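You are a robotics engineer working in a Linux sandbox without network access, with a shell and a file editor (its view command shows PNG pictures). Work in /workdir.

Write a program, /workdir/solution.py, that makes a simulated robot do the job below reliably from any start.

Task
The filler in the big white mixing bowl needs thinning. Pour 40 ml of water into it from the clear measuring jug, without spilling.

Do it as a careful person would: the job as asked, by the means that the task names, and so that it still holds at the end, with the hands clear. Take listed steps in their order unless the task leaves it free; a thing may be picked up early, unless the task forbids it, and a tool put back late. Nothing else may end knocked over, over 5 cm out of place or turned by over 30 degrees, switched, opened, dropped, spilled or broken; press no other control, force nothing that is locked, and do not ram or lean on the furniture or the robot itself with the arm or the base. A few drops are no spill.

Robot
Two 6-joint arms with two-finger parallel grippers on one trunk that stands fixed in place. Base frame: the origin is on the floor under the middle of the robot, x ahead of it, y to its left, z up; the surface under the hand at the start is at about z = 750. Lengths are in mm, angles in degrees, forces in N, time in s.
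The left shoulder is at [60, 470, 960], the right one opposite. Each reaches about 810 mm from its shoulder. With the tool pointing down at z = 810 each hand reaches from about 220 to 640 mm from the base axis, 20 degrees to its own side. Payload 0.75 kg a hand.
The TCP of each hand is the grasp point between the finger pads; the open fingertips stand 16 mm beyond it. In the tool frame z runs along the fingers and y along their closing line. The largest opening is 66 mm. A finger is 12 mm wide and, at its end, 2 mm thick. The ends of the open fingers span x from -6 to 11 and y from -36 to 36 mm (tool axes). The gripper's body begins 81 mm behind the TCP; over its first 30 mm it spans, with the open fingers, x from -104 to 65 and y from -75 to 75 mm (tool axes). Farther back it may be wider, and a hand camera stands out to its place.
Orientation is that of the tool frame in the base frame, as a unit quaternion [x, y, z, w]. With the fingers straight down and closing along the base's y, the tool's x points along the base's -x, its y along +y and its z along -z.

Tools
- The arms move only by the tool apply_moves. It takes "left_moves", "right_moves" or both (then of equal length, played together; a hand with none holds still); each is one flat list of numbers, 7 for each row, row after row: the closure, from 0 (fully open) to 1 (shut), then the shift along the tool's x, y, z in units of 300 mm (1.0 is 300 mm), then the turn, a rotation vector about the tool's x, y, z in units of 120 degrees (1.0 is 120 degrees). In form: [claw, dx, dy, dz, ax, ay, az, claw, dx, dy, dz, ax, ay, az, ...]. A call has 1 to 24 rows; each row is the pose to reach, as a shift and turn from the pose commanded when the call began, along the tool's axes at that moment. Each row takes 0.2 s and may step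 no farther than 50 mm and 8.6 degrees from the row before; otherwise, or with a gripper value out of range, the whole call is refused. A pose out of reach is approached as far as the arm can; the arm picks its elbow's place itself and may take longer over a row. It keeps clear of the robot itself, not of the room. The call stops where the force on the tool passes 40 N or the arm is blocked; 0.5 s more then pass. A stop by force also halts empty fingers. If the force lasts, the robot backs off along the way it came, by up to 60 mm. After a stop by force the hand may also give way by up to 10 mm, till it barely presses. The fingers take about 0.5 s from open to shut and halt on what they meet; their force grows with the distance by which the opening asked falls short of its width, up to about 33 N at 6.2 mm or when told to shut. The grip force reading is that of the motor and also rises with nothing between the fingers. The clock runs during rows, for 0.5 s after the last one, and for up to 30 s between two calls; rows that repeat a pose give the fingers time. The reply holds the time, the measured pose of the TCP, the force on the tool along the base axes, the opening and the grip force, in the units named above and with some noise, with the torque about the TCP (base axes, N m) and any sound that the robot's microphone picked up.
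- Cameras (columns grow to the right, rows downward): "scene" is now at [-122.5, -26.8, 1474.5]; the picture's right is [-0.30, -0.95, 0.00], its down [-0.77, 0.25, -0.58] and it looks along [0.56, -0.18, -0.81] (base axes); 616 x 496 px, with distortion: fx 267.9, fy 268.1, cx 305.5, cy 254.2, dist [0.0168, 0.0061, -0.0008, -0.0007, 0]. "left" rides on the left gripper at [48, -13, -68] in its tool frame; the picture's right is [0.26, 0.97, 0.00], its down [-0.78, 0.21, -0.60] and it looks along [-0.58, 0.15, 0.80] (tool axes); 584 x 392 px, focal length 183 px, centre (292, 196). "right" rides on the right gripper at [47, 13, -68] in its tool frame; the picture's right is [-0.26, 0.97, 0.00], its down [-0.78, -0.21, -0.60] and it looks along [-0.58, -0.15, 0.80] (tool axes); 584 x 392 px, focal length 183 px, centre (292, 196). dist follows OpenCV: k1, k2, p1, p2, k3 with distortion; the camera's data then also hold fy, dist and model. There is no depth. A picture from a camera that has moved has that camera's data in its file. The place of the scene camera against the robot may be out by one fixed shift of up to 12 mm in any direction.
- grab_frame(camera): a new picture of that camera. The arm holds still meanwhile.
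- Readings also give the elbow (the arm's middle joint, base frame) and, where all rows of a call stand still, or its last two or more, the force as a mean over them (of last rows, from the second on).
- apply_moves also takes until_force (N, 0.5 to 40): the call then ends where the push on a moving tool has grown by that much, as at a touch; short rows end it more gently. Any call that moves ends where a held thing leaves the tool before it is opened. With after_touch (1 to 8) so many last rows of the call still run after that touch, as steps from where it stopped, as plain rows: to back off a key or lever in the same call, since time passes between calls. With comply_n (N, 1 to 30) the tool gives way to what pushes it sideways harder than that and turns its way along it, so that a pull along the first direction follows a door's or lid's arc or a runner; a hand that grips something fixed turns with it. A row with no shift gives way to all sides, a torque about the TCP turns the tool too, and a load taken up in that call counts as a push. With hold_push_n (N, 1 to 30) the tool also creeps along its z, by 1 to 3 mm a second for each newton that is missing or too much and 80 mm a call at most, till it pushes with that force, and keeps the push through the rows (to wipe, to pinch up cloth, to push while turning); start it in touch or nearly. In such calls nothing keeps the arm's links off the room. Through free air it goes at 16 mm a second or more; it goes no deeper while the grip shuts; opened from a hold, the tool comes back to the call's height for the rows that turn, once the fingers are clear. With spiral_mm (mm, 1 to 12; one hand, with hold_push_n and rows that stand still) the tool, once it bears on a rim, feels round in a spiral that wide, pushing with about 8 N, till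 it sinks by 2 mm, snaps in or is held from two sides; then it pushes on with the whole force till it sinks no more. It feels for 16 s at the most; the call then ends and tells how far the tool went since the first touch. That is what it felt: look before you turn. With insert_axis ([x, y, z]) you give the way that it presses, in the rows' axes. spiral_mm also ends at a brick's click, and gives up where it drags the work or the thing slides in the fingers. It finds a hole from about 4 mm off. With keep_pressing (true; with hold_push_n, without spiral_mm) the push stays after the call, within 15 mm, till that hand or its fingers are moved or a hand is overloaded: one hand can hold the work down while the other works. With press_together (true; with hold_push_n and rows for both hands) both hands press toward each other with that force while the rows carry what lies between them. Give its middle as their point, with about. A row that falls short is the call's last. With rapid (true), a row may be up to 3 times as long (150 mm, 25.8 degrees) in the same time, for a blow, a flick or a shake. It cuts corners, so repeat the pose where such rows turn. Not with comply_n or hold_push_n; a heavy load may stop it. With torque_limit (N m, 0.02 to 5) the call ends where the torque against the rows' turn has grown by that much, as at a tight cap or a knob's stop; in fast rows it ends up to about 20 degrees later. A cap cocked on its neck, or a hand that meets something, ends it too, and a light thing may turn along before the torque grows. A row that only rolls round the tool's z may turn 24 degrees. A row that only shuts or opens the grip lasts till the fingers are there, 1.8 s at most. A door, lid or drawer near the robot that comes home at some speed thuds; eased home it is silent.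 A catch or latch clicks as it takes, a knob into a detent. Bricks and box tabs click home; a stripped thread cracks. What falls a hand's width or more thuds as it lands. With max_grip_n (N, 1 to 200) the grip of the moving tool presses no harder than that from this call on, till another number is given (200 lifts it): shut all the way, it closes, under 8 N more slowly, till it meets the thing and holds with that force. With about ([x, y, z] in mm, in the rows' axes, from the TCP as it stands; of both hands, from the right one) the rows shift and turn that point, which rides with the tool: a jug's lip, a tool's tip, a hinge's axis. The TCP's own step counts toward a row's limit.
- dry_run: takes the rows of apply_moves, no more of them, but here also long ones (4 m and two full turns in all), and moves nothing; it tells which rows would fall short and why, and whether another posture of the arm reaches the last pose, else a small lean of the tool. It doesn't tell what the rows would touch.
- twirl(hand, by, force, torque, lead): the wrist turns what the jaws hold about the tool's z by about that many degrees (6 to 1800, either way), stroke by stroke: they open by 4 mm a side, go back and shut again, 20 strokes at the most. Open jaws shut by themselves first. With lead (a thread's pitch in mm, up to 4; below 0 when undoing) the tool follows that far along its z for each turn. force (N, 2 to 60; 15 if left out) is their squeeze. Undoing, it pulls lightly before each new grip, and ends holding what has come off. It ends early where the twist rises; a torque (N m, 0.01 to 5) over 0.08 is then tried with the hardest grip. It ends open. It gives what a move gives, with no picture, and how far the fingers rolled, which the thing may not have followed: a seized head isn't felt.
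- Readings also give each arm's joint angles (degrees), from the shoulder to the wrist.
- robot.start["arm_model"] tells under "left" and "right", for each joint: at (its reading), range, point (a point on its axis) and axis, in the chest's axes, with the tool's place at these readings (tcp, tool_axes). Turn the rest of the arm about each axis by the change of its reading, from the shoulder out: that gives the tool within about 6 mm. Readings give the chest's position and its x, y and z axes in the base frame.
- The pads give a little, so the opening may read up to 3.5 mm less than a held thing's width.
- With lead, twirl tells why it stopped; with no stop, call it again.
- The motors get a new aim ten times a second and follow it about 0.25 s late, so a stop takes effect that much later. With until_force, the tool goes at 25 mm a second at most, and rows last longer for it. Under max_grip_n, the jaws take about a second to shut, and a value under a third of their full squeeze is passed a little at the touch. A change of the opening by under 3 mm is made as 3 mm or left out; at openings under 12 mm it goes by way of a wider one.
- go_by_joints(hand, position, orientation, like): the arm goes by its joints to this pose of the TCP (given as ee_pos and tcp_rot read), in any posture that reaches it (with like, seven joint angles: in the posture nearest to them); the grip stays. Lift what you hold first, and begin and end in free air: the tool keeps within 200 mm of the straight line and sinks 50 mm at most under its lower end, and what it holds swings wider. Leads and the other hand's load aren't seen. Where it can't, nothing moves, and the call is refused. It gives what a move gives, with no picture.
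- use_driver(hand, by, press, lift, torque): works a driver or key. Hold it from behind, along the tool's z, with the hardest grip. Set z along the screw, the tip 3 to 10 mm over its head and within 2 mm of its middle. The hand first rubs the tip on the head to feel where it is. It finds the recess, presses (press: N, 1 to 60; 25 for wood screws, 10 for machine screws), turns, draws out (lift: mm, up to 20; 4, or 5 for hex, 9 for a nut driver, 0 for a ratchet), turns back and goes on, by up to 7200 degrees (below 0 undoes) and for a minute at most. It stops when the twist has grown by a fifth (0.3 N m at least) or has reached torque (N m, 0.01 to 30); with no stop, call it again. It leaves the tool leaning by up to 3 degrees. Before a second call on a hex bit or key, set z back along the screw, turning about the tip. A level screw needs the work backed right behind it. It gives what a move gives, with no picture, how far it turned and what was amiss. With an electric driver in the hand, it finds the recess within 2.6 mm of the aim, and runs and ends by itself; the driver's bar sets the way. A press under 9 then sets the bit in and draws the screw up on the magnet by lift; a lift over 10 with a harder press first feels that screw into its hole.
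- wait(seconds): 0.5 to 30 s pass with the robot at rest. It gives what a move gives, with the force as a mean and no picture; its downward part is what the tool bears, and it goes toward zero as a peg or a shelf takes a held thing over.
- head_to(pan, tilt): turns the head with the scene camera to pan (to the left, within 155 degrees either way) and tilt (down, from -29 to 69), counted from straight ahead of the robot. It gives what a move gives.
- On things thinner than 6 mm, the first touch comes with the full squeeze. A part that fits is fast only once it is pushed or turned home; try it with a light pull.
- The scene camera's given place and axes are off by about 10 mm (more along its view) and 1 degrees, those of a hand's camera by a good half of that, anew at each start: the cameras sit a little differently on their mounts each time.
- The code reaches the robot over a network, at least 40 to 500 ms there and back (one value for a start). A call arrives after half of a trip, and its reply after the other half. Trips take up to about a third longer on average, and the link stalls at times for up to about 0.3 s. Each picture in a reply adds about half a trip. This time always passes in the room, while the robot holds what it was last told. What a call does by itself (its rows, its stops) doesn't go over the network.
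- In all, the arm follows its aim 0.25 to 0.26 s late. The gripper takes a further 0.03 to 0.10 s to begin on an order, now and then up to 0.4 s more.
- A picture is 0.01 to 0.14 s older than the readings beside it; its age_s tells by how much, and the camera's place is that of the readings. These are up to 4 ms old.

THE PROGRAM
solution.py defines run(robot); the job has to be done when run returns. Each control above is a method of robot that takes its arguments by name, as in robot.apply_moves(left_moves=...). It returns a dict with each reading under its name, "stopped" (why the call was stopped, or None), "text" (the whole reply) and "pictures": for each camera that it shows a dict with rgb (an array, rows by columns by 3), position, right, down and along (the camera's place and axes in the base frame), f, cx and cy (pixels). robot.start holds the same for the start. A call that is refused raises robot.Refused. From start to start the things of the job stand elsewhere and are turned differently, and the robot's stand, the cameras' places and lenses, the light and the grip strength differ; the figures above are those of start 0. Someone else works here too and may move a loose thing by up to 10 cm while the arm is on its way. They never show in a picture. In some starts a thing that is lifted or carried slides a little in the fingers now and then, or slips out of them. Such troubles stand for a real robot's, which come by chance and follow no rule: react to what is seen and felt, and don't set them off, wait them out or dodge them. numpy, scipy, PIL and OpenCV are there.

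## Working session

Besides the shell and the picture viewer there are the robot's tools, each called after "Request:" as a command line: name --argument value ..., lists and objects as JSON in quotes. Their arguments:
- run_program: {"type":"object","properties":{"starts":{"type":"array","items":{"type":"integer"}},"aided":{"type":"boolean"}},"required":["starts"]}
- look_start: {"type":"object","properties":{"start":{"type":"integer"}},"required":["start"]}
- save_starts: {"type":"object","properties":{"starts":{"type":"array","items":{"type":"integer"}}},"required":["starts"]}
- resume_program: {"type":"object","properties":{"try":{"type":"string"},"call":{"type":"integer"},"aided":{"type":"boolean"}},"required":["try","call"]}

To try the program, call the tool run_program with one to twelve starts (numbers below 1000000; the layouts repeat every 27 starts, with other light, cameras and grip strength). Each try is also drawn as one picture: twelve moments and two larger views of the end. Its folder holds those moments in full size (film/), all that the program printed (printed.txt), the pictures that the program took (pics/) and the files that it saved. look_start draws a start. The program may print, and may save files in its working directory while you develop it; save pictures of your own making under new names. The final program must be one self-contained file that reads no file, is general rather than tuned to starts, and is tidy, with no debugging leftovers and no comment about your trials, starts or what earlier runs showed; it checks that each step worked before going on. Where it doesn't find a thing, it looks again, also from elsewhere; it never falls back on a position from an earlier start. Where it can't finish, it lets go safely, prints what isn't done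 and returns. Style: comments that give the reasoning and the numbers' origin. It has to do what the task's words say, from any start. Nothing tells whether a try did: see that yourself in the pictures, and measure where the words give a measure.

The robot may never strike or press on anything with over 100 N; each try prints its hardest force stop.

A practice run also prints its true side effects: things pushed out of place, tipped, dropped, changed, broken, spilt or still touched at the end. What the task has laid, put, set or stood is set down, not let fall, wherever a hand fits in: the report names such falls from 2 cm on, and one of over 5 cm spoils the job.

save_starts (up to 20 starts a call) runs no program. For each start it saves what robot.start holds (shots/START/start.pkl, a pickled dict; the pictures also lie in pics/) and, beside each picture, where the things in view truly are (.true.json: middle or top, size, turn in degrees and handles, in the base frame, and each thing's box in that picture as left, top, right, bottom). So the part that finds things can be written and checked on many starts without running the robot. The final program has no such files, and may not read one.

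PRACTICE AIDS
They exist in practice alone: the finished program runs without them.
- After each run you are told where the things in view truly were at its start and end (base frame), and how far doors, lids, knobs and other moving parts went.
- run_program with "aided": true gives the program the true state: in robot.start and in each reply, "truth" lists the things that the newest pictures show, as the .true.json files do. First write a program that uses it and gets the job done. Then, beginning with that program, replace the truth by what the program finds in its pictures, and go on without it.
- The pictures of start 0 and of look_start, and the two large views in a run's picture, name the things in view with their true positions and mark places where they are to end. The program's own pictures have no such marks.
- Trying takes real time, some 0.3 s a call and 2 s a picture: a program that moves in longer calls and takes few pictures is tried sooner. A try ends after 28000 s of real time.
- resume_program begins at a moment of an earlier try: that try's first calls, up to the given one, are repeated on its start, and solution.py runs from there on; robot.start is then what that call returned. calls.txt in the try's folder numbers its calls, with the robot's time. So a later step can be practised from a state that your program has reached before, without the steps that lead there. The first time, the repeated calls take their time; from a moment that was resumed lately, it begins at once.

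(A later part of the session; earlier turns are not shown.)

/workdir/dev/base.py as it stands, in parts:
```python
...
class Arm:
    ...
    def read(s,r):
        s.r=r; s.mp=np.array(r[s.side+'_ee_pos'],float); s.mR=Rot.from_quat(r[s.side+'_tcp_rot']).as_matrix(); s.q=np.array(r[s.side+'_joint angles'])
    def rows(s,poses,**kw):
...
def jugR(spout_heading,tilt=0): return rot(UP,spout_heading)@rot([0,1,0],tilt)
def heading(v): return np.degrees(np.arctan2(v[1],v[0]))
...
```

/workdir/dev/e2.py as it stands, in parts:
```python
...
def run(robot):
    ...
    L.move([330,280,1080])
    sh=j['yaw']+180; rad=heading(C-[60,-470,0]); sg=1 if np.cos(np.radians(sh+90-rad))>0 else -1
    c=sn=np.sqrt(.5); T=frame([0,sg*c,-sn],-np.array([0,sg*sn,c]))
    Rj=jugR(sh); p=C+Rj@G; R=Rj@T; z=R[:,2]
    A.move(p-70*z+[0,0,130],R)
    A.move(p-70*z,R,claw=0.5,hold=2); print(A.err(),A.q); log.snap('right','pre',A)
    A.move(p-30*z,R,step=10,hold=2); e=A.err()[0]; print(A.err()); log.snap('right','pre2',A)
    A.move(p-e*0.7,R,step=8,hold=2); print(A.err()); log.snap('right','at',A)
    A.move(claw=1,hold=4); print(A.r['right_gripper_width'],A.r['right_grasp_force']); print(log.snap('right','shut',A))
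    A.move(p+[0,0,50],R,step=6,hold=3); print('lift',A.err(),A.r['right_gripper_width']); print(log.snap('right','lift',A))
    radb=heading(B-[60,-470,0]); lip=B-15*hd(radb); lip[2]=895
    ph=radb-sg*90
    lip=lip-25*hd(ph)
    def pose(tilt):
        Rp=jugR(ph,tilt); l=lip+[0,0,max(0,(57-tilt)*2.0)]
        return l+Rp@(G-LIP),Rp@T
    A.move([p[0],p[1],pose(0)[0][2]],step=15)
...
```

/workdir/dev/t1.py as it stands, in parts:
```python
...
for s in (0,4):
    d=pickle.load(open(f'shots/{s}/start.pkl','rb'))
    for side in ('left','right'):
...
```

View /workdir/dev/m.png

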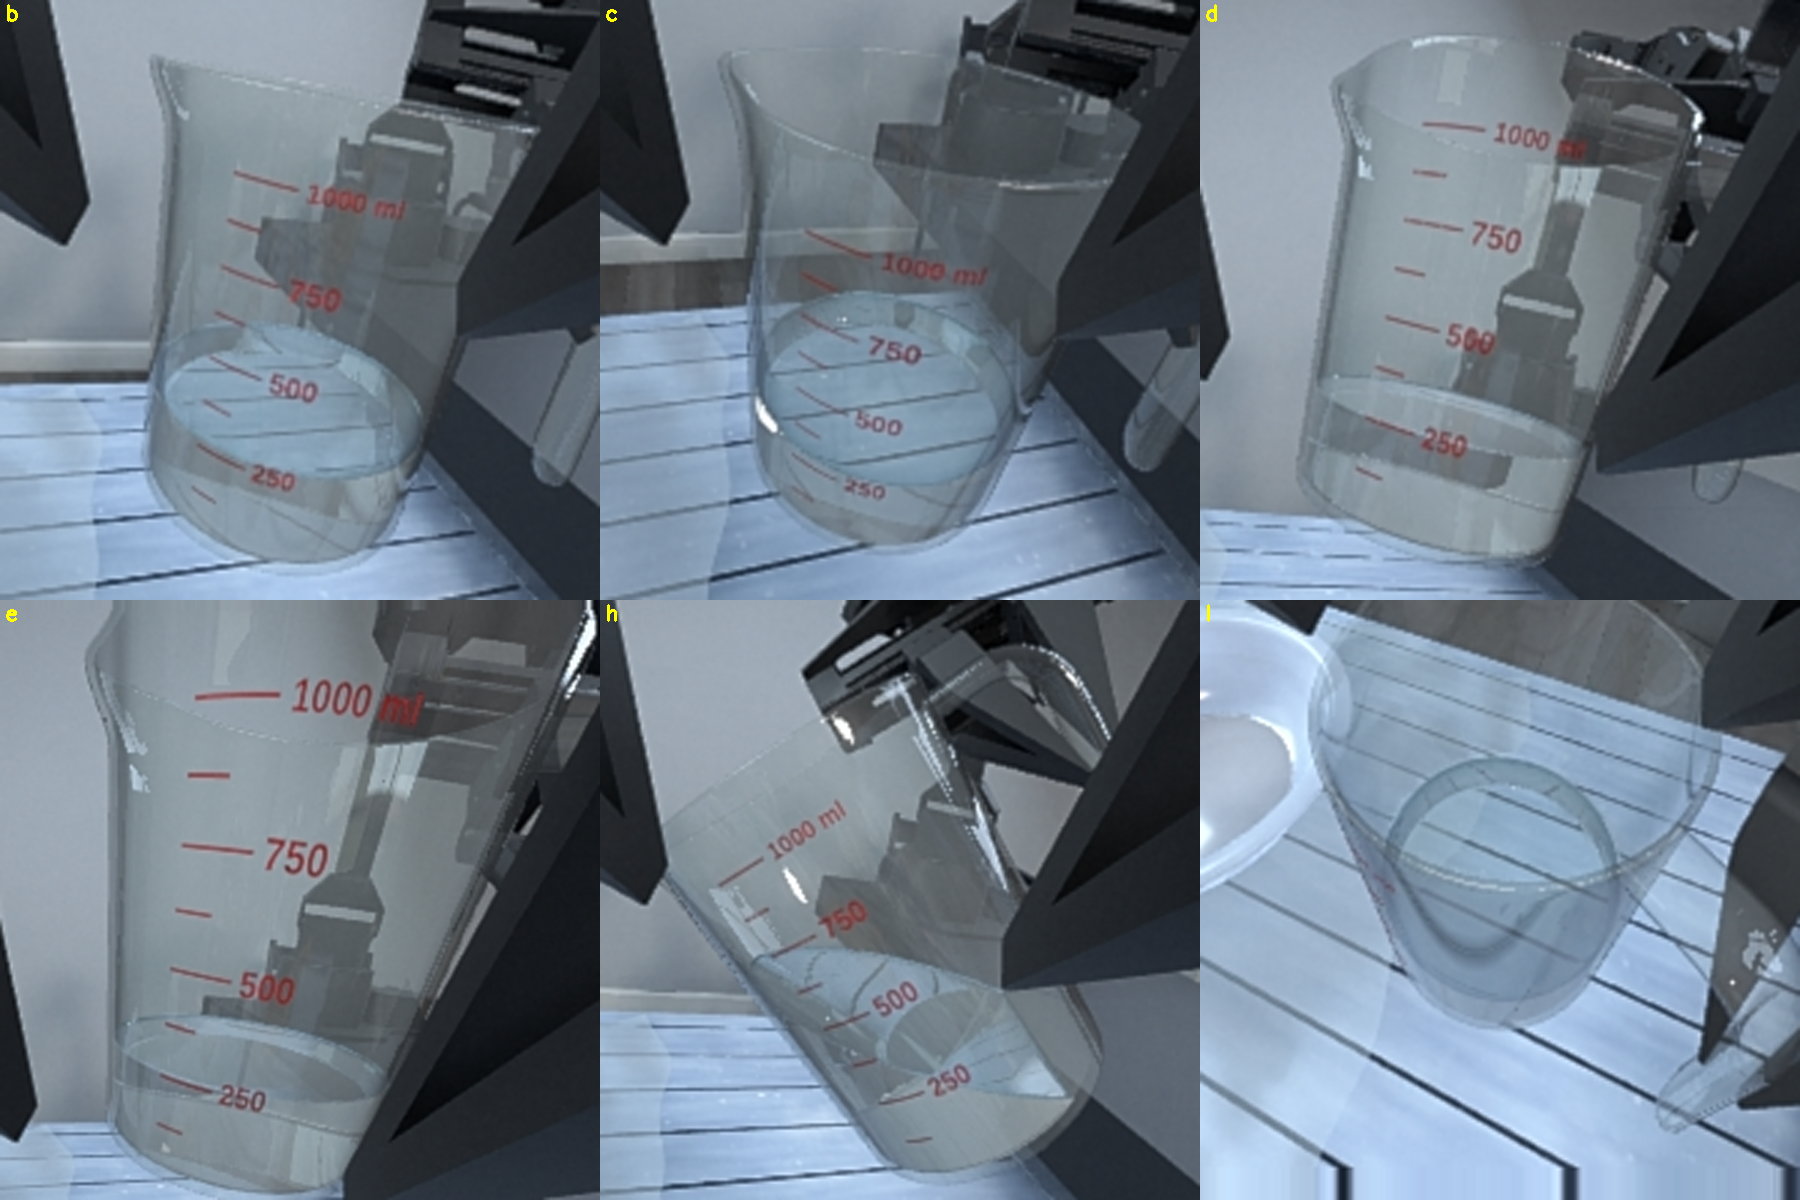

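```bash
cd /workdir; cat > dev/geo.py <<'E'
exec(open('dev/base.py').read())
from scipy.optimize import least_squares
from scipy import ndimage as ndi
def load(run):
    return {t:(p,r) for t,p,r in pickle.load(open(f'runs/{run}/log.pkl','rb'))}
SH=dict(r0=47.,r1=60.,wall=1.5,floor=3.,sp=13.,spw=32.,spz=120.,spe=1.5,spp=1.5,drop=0.,a0=68.,a1=86.,b0=68.,b1=79.,
   z1=21.,z2=38.,z3=54.,z4=69.,z5=84.,z6=98.,z7=111.,z8=124.,zb=1.,rb=46.)
def rad(S,phi,z):
    phi=(np.asarray(phi,float)+180)%360-180
    w=np.clip(1-np.abs(phi)/S['spw'],0,1); w=(w*w*(3-2*w))**(S['spe']/1.5)
    return S['r0']+(S['r1']-S['r0'])*z/145+S['sp']*w*np.clip((z-S['spz'])/(145-S['spz']),0,1)**S['spp']
def pt(S,phi,z,dr=0):
    phi,z=np.broadcast_arrays(np.asarray(phi,float),np.asarray(z,float)); r=rad(S,phi,z)+dr
    return np.stack([r*np.cos(np.radians(phi)),r*np.sin(np.radians(phi)),z],-1)
def proj(Rt,P):
    Q=P@Rt[0].T+Rt[1]; return Q[...,:2]/Q[...,2:]*183.4+[291.5,195.5]
def vec2(x): return Rot.from_rotvec(x[:3]).as_matrix(),x[3:6]
def init_pose(p,truth,tilt=0):
    j=[t for t in truth if 'jug' in t['name']][0]
    Rj=jugR(j['yaw']+180,tilt); C=np.array(j['centre'])-Rj@[-11.5,0,72.5]
    M=np.array([p['right'],p['down'],p['along']]); u,_,v=np.linalg.svd(M); M=u@v
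    return np.r_[Rot.from_matrix(M@Rj).as_rotvec(),M@(C-p['position'])]
def redmap(rgb):
    f=rgb.astype(np.float32); r=f[...,0]-(f[...,1]+f[...,2])/2
    return r-cv2.medianBlur(np.clip(r+128,0,255).astype(np.uint8),11).astype(np.float32)+128
def show(ims,name='dev/m.png',n=3):
    while len(ims)%n: ims.append(np.zeros_like(ims[0]))
    cv2.imwrite(name,np.vstack([np.hstack(ims[i:i+n]) for i in range(0,len(ims),n)]))
def overlay(rgb,uvs,box=None,size=600,cols=None,flip=True,enh=False):
    allp=np.vstack(uvs)
    if box is None:
        ok=(allp[:,0]>0)&(allp[:,0]<rgb.shape[1])&(allp[:,1]>0)&(allp[:,1]<rgb.shape[0]); a=allp[ok]
        c=(a.min(0)+a.max(0))/2; h=(a.max(0)-a.min(0)).max()/2+10
    else: c=np.array(box[:2]); h=box[2]
    s=size/(2*h)*(-1 if flip else 1); M=np.array([[s,0,size/2-s*c[0]],[0,s,size/2-s*c[1]]])
    im=cv2.warpAffine(cv2.cvtColor(rgb,cv2.COLOR_RGB2BGR),M,(size,size),flags=cv2.INTER_CUBIC)
    if enh: im=np.clip(128+3*(im.astype(np.float32)-cv2.GaussianBlur(im,(0,0),25)),0,255).astype(np.uint8)
    for i,uv in enumerate(uvs):
        col=(cols or [(0,255,255),(0,255,0),(255,0,255),(0,128,255),(255,255,0),(255,0,0),(0,0,255)])[i%7]
        for q in uv@M[:,:2].T+M[:,2]:
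            if np.abs(q).max()<5000: cv2.circle(im,(int(q[0]*16),int(q[1]*16)),16,col,-1,cv2.LINE_AA,4)
    return im
E
cat > dev/g1.py <<'E'
exec(open('dev/geo.py').read())
A=load('005_start0'); B=load('003_start0')
views={'d':A['d'],'e':A['e'],'b':A['b'],'c':A['c'],'G':B['g'],'H':B['h']}
ims=[]
for k,(p,r) in views.items():
    red=redmap(p['rgb']); m=red>14
    lab,n=ndi.label(m,np.ones((3,3)))
    print(k)
    for i in range(1,n+1):
        y,x=np.nonzero(lab==i); w=red[y,x]
        if len(x)<6: continue
        c=np.array([np.average(x,weights=w),np.average(y,weights=w)]); d=np.c_[x,y]-c
        ev,V=np.linalg.eigh((d*w[:,None]).T@d/w.sum())
        if ev[1]>5*ev[0] and abs(V[0,1])>.7 and ev[0]<1: print('   ',c-V[:,1]*np.sqrt(3*ev[1]),c+V[:,1]*np.sqrt(3*ev[1]),round(w.sum()))
    x=init_pose(p,r['truth']); S=SH; Rt=vec2(x); ph=np.arange(0,360,4)
    ims.append(overlay(p['rgb'],[proj(Rt,pt(S,ph,145)),proj(Rt,pt(S,ph,0)),np.vstack([proj(Rt,pt(S,np.linspace(68,86,6),S[f'z{i}'])) for i in range(1,9)])],size=500))
show(ims)
E
python3 dev/g1.py
```

```text
d
    [197.13   3.69] [179.05   7.99] 454
    [355.52  18.65] [249.9   33.66] 2932
    [301.71 148.13] [294.83 144.98] 178
    [462.15 158.48] [434.19 149.8 ] 2050
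    [298.19 164.67] [283.83 159.56] 652
    [548.56 162.  ] [556.22 162.  ] 140
    [295.22 181.94] [286.82 179.3 ] 398
    [292.47 198.69] [275.61 194.1 ] 652
    [288.37 214.63] [280.6 213.1] 298
    [285.69 231.  ] [267.82 228.01] 624
    [281.57 246.76] [273.18 246.04] 397
    [279.58 263.44] [260.78 261.29] 804
e
    [226.59   5.68] [181.46  22.73] 1294
    [170.25  26.9 ] [161.94  30.15] 230
    [160.89  30.74] [150.78  33.97] 164
    [149.46  34.92] [140.62  38.04] 183
    [316.29  37.92] [202.76  67.72] 3492
    [194.69  69.8 ] [184.88  72.18] 172
    [302.21  82.93] [295.99  84.18] 132
    [546.5  141.32] [531.64 144.96] 1022
    [  8.71 169.7 ] [ -0.62 167.95] 469
    [296.06 185.03] [287.72 181.19] 328
    [451.88 193.23] [433.59 189.64] 750
    [294.37 203.64] [275.25 197.35] 1193
    [292.8  224.68] [282.24 221.35] 717
    [290.64 246.67] [267.28 241.45] 1802
    [288.83 270.41] [275.08 268.1 ] 1270
    [285.83 296.31] [258.04 293.41] 3242
    [283.98 324.43] [267.76 324.24] 2447
    [281.35 355.7 ] [246.88 356.88] 5228
b
    [333.93   2.49] [244.9   25.16] 2619
    [345.58  36.65] [334.56  38.96] 166
    [332.99  39.33] [320.86  41.35] 233
    [319.14  41.84] [311.96  43.14] 149
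    [551.38  71.38] [534.54  76.93] 1322
    [307.98 110.6 ] [293.54 102.88] 519
    [306.71 126.15] [299.24 121.55] 296
    [451.15 129.09] [432.49 123.59] 717
    [298.97 137.39] [289.28 133.65] 352
    [302.87 155.31] [293.99 151.64] 286
    [300.9 170.5] [282.68 163.89] 750
    [298.22 185.92] [288.08 182.3 ] 545
    [295.65 201.54] [275.27 195.95] 1152
c
    [307.55   3.25] [233.86  28.12] 1732
    [511.11  86.69] [499.68  91.65] 566
    [292.67  97.94] [279.29  94.75] 1046
    [298.36 123.62] [293.79 121.85] 132
    [302.12 138.04] [298.93 136.94] 98
    [307.44 154.29] [297.14 149.3 ] 338
    [306.89 168.07] [296.11 162.84] 759
    [304.57 181.56] [282.74 172.75] 856
G
    [183.03   6.21] [166.68  -0.28] 699
    [ 21.04 179.24] [  7.65 168.9 ] 562
    [ 46.43 191.14] [ 25.77 172.69] 790
    [ 39.77 196.37] [ 34.99 192.51] 205
    [300.87 203.87] [290.09 207.71] 1094
    [322.99 232.87] [318.22 233.64] 118
    [335.41 246.13] [312.43 247.82] 753
    [339.54 261.83] [324.91 262.2 ] 1015
    [344.89 279.82] [315.55 281.89] 1560
H
    [162.41 201.72] [159.37 204.7 ] 154
    [332.86 240.21] [313.22 241.3 ] 847
    [338.33 256.51] [326.59 256.57] 451
    [344.98 275.11] [319.06 276.91] 1230
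    [353.17 297.55] [335.62 298.34] 926
    [429.31 310.42] [406.78 313.17] 856
    [359.87 325.21] [327.69 327.07] 4223
```

View /workdir/dev/m.png

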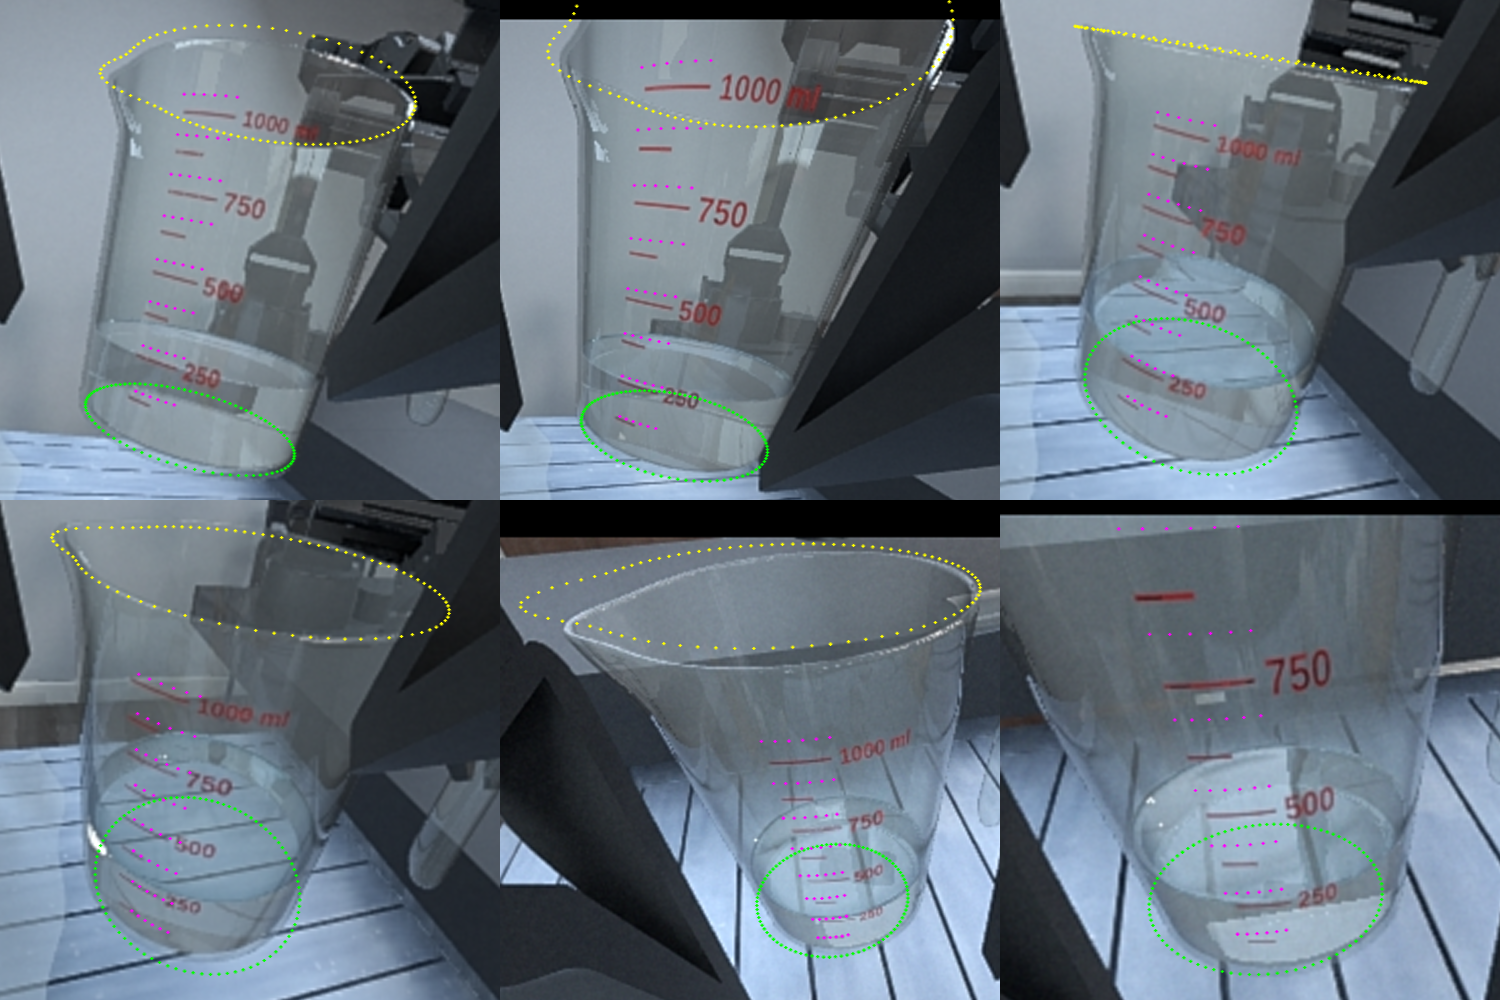

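```bash
cd /workdir; cat >> dev/geo.py <<'E'
def sil(S,Rt,z,side,dr=0):
    c=-Rt[0].T@Rt[1]; k=(S['r1']-S['r0'])/145; d=np.hypot(c[0],c[1])
    a=np.degrees(np.arccos(np.clip((S['r0']+dr+k*c[2])/d,-1,1)))
    phi=np.radians(heading(c)+side*a); r=S['r0']+dr+k*z
    return np.stack([r*np.cos(phi),r*np.sin(phi),z],-1)
def circ(r,z,phi): return np.stack([r*np.cos(np.radians(phi)),r*np.sin(np.radians(phi)),np.full(len(phi),z)],-1)
def cdist(curve,pts):
    a,b=curve[:-1],curve[1:]; d=b-a; out=[]
    for q in pts:
        t=np.clip(((q-a)*d).sum(1)/(d*d).sum(1).clip(1e-9),0,1); e=q-a-t[:,None]*d; n=np.linalg.norm(e,axis=1); i=n.argmin()
        out.append(n[i]*np.sign(d[i,0]*e[i,1]-d[i,1]*e[i,0]))
    return np.array(out)
E
cat > dev/g2.py <<'E'
exec(open('dev/geo.py').read())
A=load('005_start0'); B=load('003_start0')
views={'d':A['d'],'e':A['e'],'b':A['b'],'c':A['c'],'G':B['g'],'H':B['h'],'C':B['c'],'l':A['l']}
ticks={'d':{1:(301.7,148.1,294.8,145.),2:(298.19,164.67,283.83,159.56),3:(295.22,181.94,286.82,179.3),4:(292.47,198.69,275.61,194.1),5:(288.37,214.63,280.6,213.1),6:(285.69,231,267.82,228.01),7:(281.57,246.76,273.18,246.04),8:(279.58,263.44,260.78,261.29)},
'e':{1:(296.06,185.03,287.72,181.19),2:(294.37,203.64,275.25,197.35),3:(292.8,224.68,282.24,221.35),4:(290.64,246.67,267.28,241.45),5:(288.83,270.41,275.08,268.1),6:(285.83,296.31,258.04,293.41),7:(283.98,324.43,267.76,324.24),8:(281.35,355.7,246.88,356.88)},
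'b':{2:(307.98,110.6,293.54,102.88),3:(306.71,126.15,299.24,121.55),5:(302.87,155.31,293.99,151.64),6:(300.9,170.5,282.68,163.89),7:(298.22,185.92,288.08,182.3),8:(295.65,201.54,275.27,195.95)},
'c':{7:(306.89,168.07,296.11,162.84),8:(304.57,181.56,282.74,172.75)},
'G':{6:(335.41,246.13,312.43,247.82),7:(339.54,261.83,324.91,262.2),8:(344.89,279.82,315.55,281.89)},
'H':{2:(332.86,240.21,313.22,241.3),3:(338.33,256.51,326.59,256.57),4:(344.98,275.11,319.06,276.91),5:(353.17,297.55,335.62,298.34),6:(359.87,325.21,327.69,327.07)}}
crop={'b':(275,160,100),'c':(275,160,100),'d':(255,205,100),'e':(240,275,120),'G':(320,290,120),'H':(322,265,70),'C':(270,80,90),'l':(290,90,100)}
picks={'b':dict(tip=[(151,55)],rim=[(230,70),(330,90),(420,106),(530,124)],base=[(190,543),(250,567),(310,573),(360,558)],sil=[(163,170),(160,250),(152,370),(144,450)]),
'c':dict(rim=[(119,60),(200,49),(290,49),(380,58),(140,105),(200,143),(280,171),(360,186),(440,187),(500,178)],base=[(210,533),(280,555),(340,543)],sil=[(146,220),(148,300),(152,420)]),
'd':dict(rim=[(131,80),(170,54),(230,38),(300,35),(370,44),(440,68),(485,98),(502,125),(180,112),(260,138),(350,158),(430,165)],base=[(140,525),(210,550),(290,567)],sil=[(138,170),(120,310),(100,450),(365,520),(400,420),(450,280)]),
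'e':dict(rim=[(86,58),(110,20),(130,98),(220,130),(320,145),(420,136),(500,112)],base=[(130,555),(200,583),(290,592)],sil=[(108,200),(109,350),(108,480)]),
'G':dict(rim=[(60,135),(130,100),(200,76),(290,63),(380,66),(450,85),(487,115),(460,158),(380,185),(280,204),(180,205),(90,195),(20,176)],base=[(240,532),(290,553),(350,553),(400,525)],sil=[(100,280),(150,370),(200,460),(470,260),(450,360),(430,450)]),
'H':dict(base=[(150,462),(230,500),(320,513),(410,499),(480,455)],sil=[(0,140),(45,260),(95,375),(580,100),(555,230),(528,350)]),
'C':dict(rim=[(104,550),(82,440),(85,320),(112,220),(160,150),(230,88),(330,52),(430,55),(520,92),(590,150)],ring=[(160,350),(180,260),(230,205),(290,187),(360,205),(420,270),(457,370),(440,470),(390,532),(320,556),(250,525),(185,440)]),
'l':dict(rim=[(112,100),(125,180),(175,245),(250,280),(320,287),(400,272),(470,225),(515,160),(505,75),(460,25)],base=[(225,395),(290,427),(360,408)])}
px=lambda k,q:np.array(crop[k][:2])+crop[k][2]-.5-np.array(q,float)*crop[k][2]/300
free=['r0','sp','spw','spe','a0','a1','b0','b1']+[f'z{i}' for i in range(1,9)]+['zb','lev','rb']
SH['lev']=39.; SH['r1']=59.5
ks=list(views); x0=np.r_[[SH[f] for f in free],np.concatenate([init_pose(views[k][0],views[k][1]['truth']) for k in ks])]
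ph=np.arange(0,361,2.)
def res(x):
    S=dict(SH); S.update(zip(free,x)); out=[]
    for i,k in enumerate(ks):
        v=x[len(free)+6*i:][:6]; Rt=vec2(v); v0=x0[len(free)+6*i:][:6]; out.append((v-v0)/[.1,.1,.1,20,20,20])
        for j,q in ticks.get(k,{}).items():
            a=('a0','a1') if j%2==0 else ('b0','b1')
            out.append(2*(proj(Rt,pt(S,[S[a[0]],S[a[1]]],S[f'z{j}'])).ravel()-q))
        for kind,q in picks[k].items():
            q=px(k,q)
            if kind=='tip': out.append((proj(Rt,pt(S,[0],145))-q).ravel())
            if kind=='rim': out.append(cdist(proj(Rt,pt(S,ph,145)),q))
            if kind=='base': out.append(cdist(proj(Rt,circ(S['rb'],S['zb'],ph)),q))
            if kind=='ring': out.append(cdist(proj(Rt,pt(S,ph,S['lev'],-1.7)),q))
            if kind=='sil':
                z=np.array([0,145.]); d=np.array([cdist(proj(Rt,sil(S,Rt,z,s)),q) for s in (1,-1)]); out.append(np.abs(d).min(0))
    out.append([(S['zb']-1)*2])
    return np.concatenate(out)
r=least_squares(res,x0,loss='soft_l1'); S=dict(SH); S.update(zip(free,r.x)); print({k:round(float(v),2) for k,v in S.items()},np.sqrt((r.fun**2).mean()))
z=np.array([S[f'z{i}'] for i in range(1,9)])
def vol(z,w,f): rr=lambda z:S['r0']-w+(S['r1']-S['r0'])*z/145; return np.pi*(z-f)*(rr(z)**2+rr(z)*rr(f)+rr(f)**2)/3000
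q=least_squares(lambda x:vol(z,*x)-125*np.arange(1,9),[1.5,3]); print(q.x,q.fun)
pickle.dump((S,{k:r.x[len(free)+6*i:][:6] for i,k in enumerate(ks)}),open('dev/shape.pkl','wb'))
ims=[]
for i,k in enumerate(ks):
    Rt=vec2(r.x[len(free)+6*i:][:6]); p=np.arange(0,360,5.)
    if k in 'eHl': continue
    ims.append(overlay(views[k][0]['rgb'],[proj(Rt,pt(S,p,145)),proj(Rt,circ(S['rb'],S['zb'],p)),np.vstack([proj(Rt,pt(S,np.linspace(S['a0'],S['a1'],3),S[f'z{i}'])) for i in range(1,9)]),proj(Rt,pt(S,p,S['lev'],-1.7)),np.vstack([proj(Rt,sil(S,Rt,np.arange(0,145,8.),s)) for s in (1,-1)]),proj(Rt,pt(S,0,np.arange(100,146,3.)))],size=560))
show(ims)
E
python3 dev/g2.py
```

```text
{'r0': 49.98, 'r1': 59.5, 'wall': 1.5, 'floor': 3.0, 'sp': 11.7, 'spw': 20.15, 'spz': 120.0, 'spe': 0.0, 'spp': 1.5, 'drop': 0.0, 'a0': 67.58, 'a1': 84.82, 'b0': 67.32, 'b1': 76.79, 'z1': 18.4, 'z2': 34.31, 'z3': 50.35, 'z4': 65.4, 'z5': 79.86, 'z6': 93.94, 'z7': 107.54, 'z8': 120.8, 'zb': 0.94, 'rb': 50.27, 'lev': 28.91} 1.016333859543607
[2.45 1.01] [ 1.74 -1.99  0.47  0.07 -0.68 -0.36 -0.18  0.94]<string>:10: RuntimeWarning: divide by zero encountered in power
<string>:11: RuntimeWarning: invalid value encountered in multiply
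<string>:16: RuntimeWarning: invalid value encountered in matmul
<string>:16: RuntimeWarning: invalid value encountered in divide
```

View /workdir/dev/m.png

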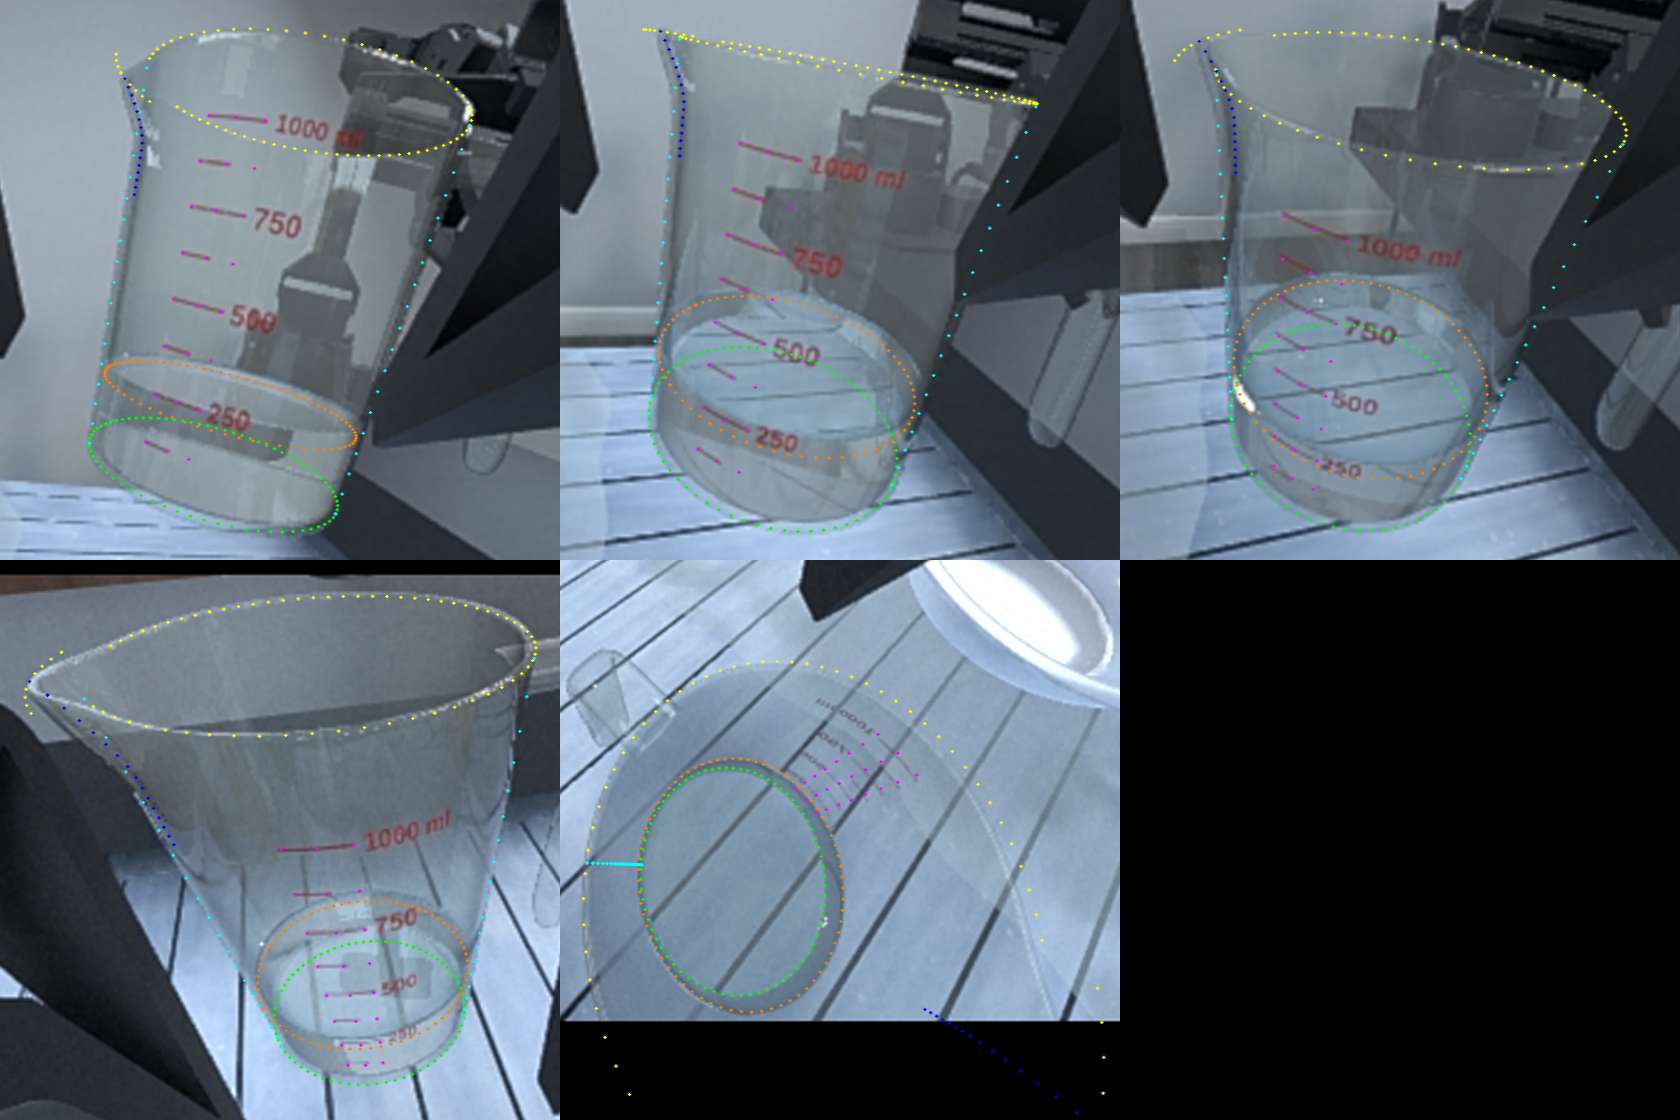

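```bash
cd /workdir; python3 - <<'E'
s=open('dev/g2.py').read()
s=s.replace("free=['r0','sp','spw','spe',","free=['r0','sp','spw',")
s=s.replace("px=lambda","""picks['G']['ring']=[(215,420),(240,385),(310,364),(380,375),(420,415),(400,490),(340,514),(270,505),(225,470)]
picks['H']['ring']=[(78,280),(110,205),(200,157),(320,139),(430,158),(505,205),(528,260),(490,340),(400,385),(300,399),(200,382),(110,335)]
px=lambda""")
s=s.replace("if k in 'eHl'","if k in 'xx'").replace("size=560","size=440").replace("show(ims)","show(ims,n=4)")
open('dev/g2.py','w').write(s)
E
python3 dev/g2.py
```

```text
{'r0': 49.35, 'r1': 59.5, 'wall': 1.5, 'floor': 3.0, 'sp': 11.88, 'spw': 24.64, 'spz': 120.0, 'spe': 1.5, 'spp': 1.5, 'drop': 0.0, 'a0': 66.5, 'a1': 83.86, 'b0': 66.23, 'b1': 75.78, 'z1': 18.27, 'z2': 34.2, 'z3': 50.27, 'z4': 65.37, 'z5': 79.85, 'z6': 93.94, 'z7': 107.56, 'z8': 120.85, 'zb': 0.98, 'rb': 50.05, 'lev': 33.92} 1.1304535329993157
[2.18 0.48] [ 2.87 -1.93 -0.05 -0.65 -1.43 -0.84  0.01  2.02]
```

View /workdir/dev/m.png

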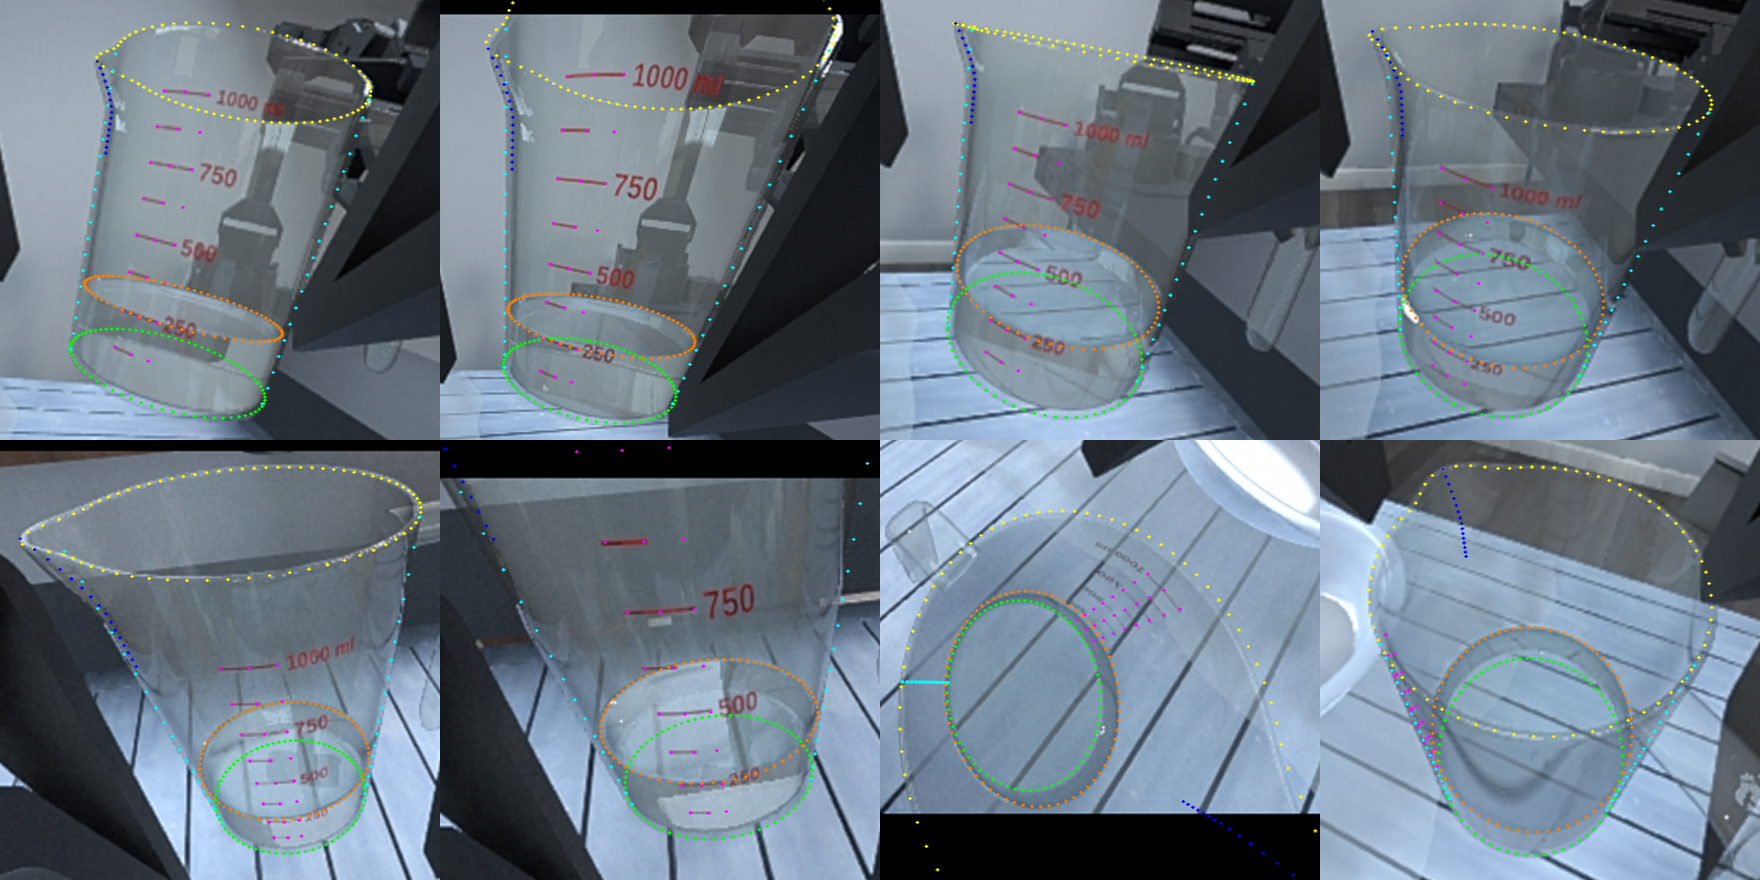

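```bash
cd /workdir; cat > dev/f1.py <<'E'
exec(open('dev/geo.py').read())
A=load('004_start0'); B=load('003_start0')
ims=[]
for p in (B['h'][0],A['t0'][0]):
    g=cv2.cvtColor(p['rgb'],cv2.COLOR_RGB2BGR); g=(255*(g/255.)**0.55).astype(np.uint8)
    im=cv2.resize(g[120:],None,fx=3,fy=3,interpolation=cv2.INTER_CUBIC)
    for u in range(0,584,50): cv2.putText(im,str(u),(u*3,12),0,.45,(0,255,255),1); cv2.line(im,(u*3+1,14),(u*3+1,24),(0,255,255))
    for v in range(150,392,50): cv2.putText(im,str(v),(0,(v-120)*3),0,.45,(0,255,255),1)
    ims.append(im)
show(ims,n=1)
print(A['t0'][1]['right_gripper_width'])
for s in range(0,27,3):
  d=pickle.load(open(f'shots/{s}/start.pkl','rb'))
  for side in ('left','right'):
    p=d['pictures'][side]; R=Rot.from_quat(d[side+'_tcp_rot']).as_matrix()
    print(s,side,R.T@(p['position']-d[side+'_ee_pos']),np.round(R.T@p['along'],3).tolist(),np.round(R.T@p['right'],3).tolist(),p['f'],p['cx'])
E
python3 dev/f1.py
```

```text
9.6
0 left [ 47.58 -13.22 -67.05] [-0.579, 0.152, 0.801] [0.257, 0.967, 0.003] 183.4 292.0
0 right [ 47.52  12.88 -68.2 ] [-0.579, -0.153, 0.801] [-0.256, 0.967, -0.001] 183.4 292.0
3 left [ 48.3  -12.73 -66.74] [-0.577, 0.153, 0.803] [0.256, 0.967, -0.001] 183.4 292.0
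3 right [ 47.52  12.75 -68.43] [-0.577, -0.153, 0.802] [-0.255, 0.967, 0.002] 183.4 292.0
6 left [ 46.88 -12.39 -67.27] [-0.576, 0.154, 0.803] [0.257, 0.966, -0.001] 183.4 292.0
6 right [ 47.52  12.52 -68.37] [-0.576, -0.152, 0.803] [-0.256, 0.967, -0.001] 183.4 292.0
9 left [ 46.91 -11.95 -67.2 ] [-0.575, 0.152, 0.804] [0.257, 0.966, 0.001] 183.4 292.0
9 right [ 47.66  12.55 -68.13] [-0.577, -0.154, 0.802] [-0.257, 0.966, 0.001] 183.4 292.0
12 left [ 47.61 -13.18 -67.38] [-0.578, 0.153, 0.802] [0.255, 0.967, -0.001] 183.4 292.0
12 right [ 47.12  12.48 -68.2 ] [-0.576, -0.153, 0.803] [-0.257, 0.966, -0.0] 183.4 292.0
15 left [ 47.51 -11.99 -67.66] [-0.577, 0.155, 0.802] [0.257, 0.966, -0.002] 183.4 292.0
15 right [ 47.76  12.48 -68.09] [-0.577, -0.15, 0.803] [-0.256, 0.967, -0.003] 183.4 292.0
18 left [ 47.28 -13.39 -67.28] [-0.576, 0.154, 0.803] [0.256, 0.967, -0.002] 183.4 292.0
18 right [ 47.38  12.55 -67.82] [-0.576, -0.151, 0.803] [-0.256, 0.967, -0.002] 183.4 292.0
21 left [ 47.01 -12.76 -67.03] [-0.578, 0.153, 0.802] [0.256, 0.967, 0.0] 183.4 292.0
21 right [ 47.51  12.85 -68.32] [-0.575, -0.155, 0.803] [-0.258, 0.966, 0.002] 183.4 292.0
24 left [ 47.31 -12.09 -67.57] [-0.577, 0.153, 0.802] [0.256, 0.967, -0.0] 183.4 292.0
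24 right [ 47.49  12.48 -68.39] [-0.577, -0.152, 0.803] [-0.256, 0.967, -0.001] 183.4 292.0
```

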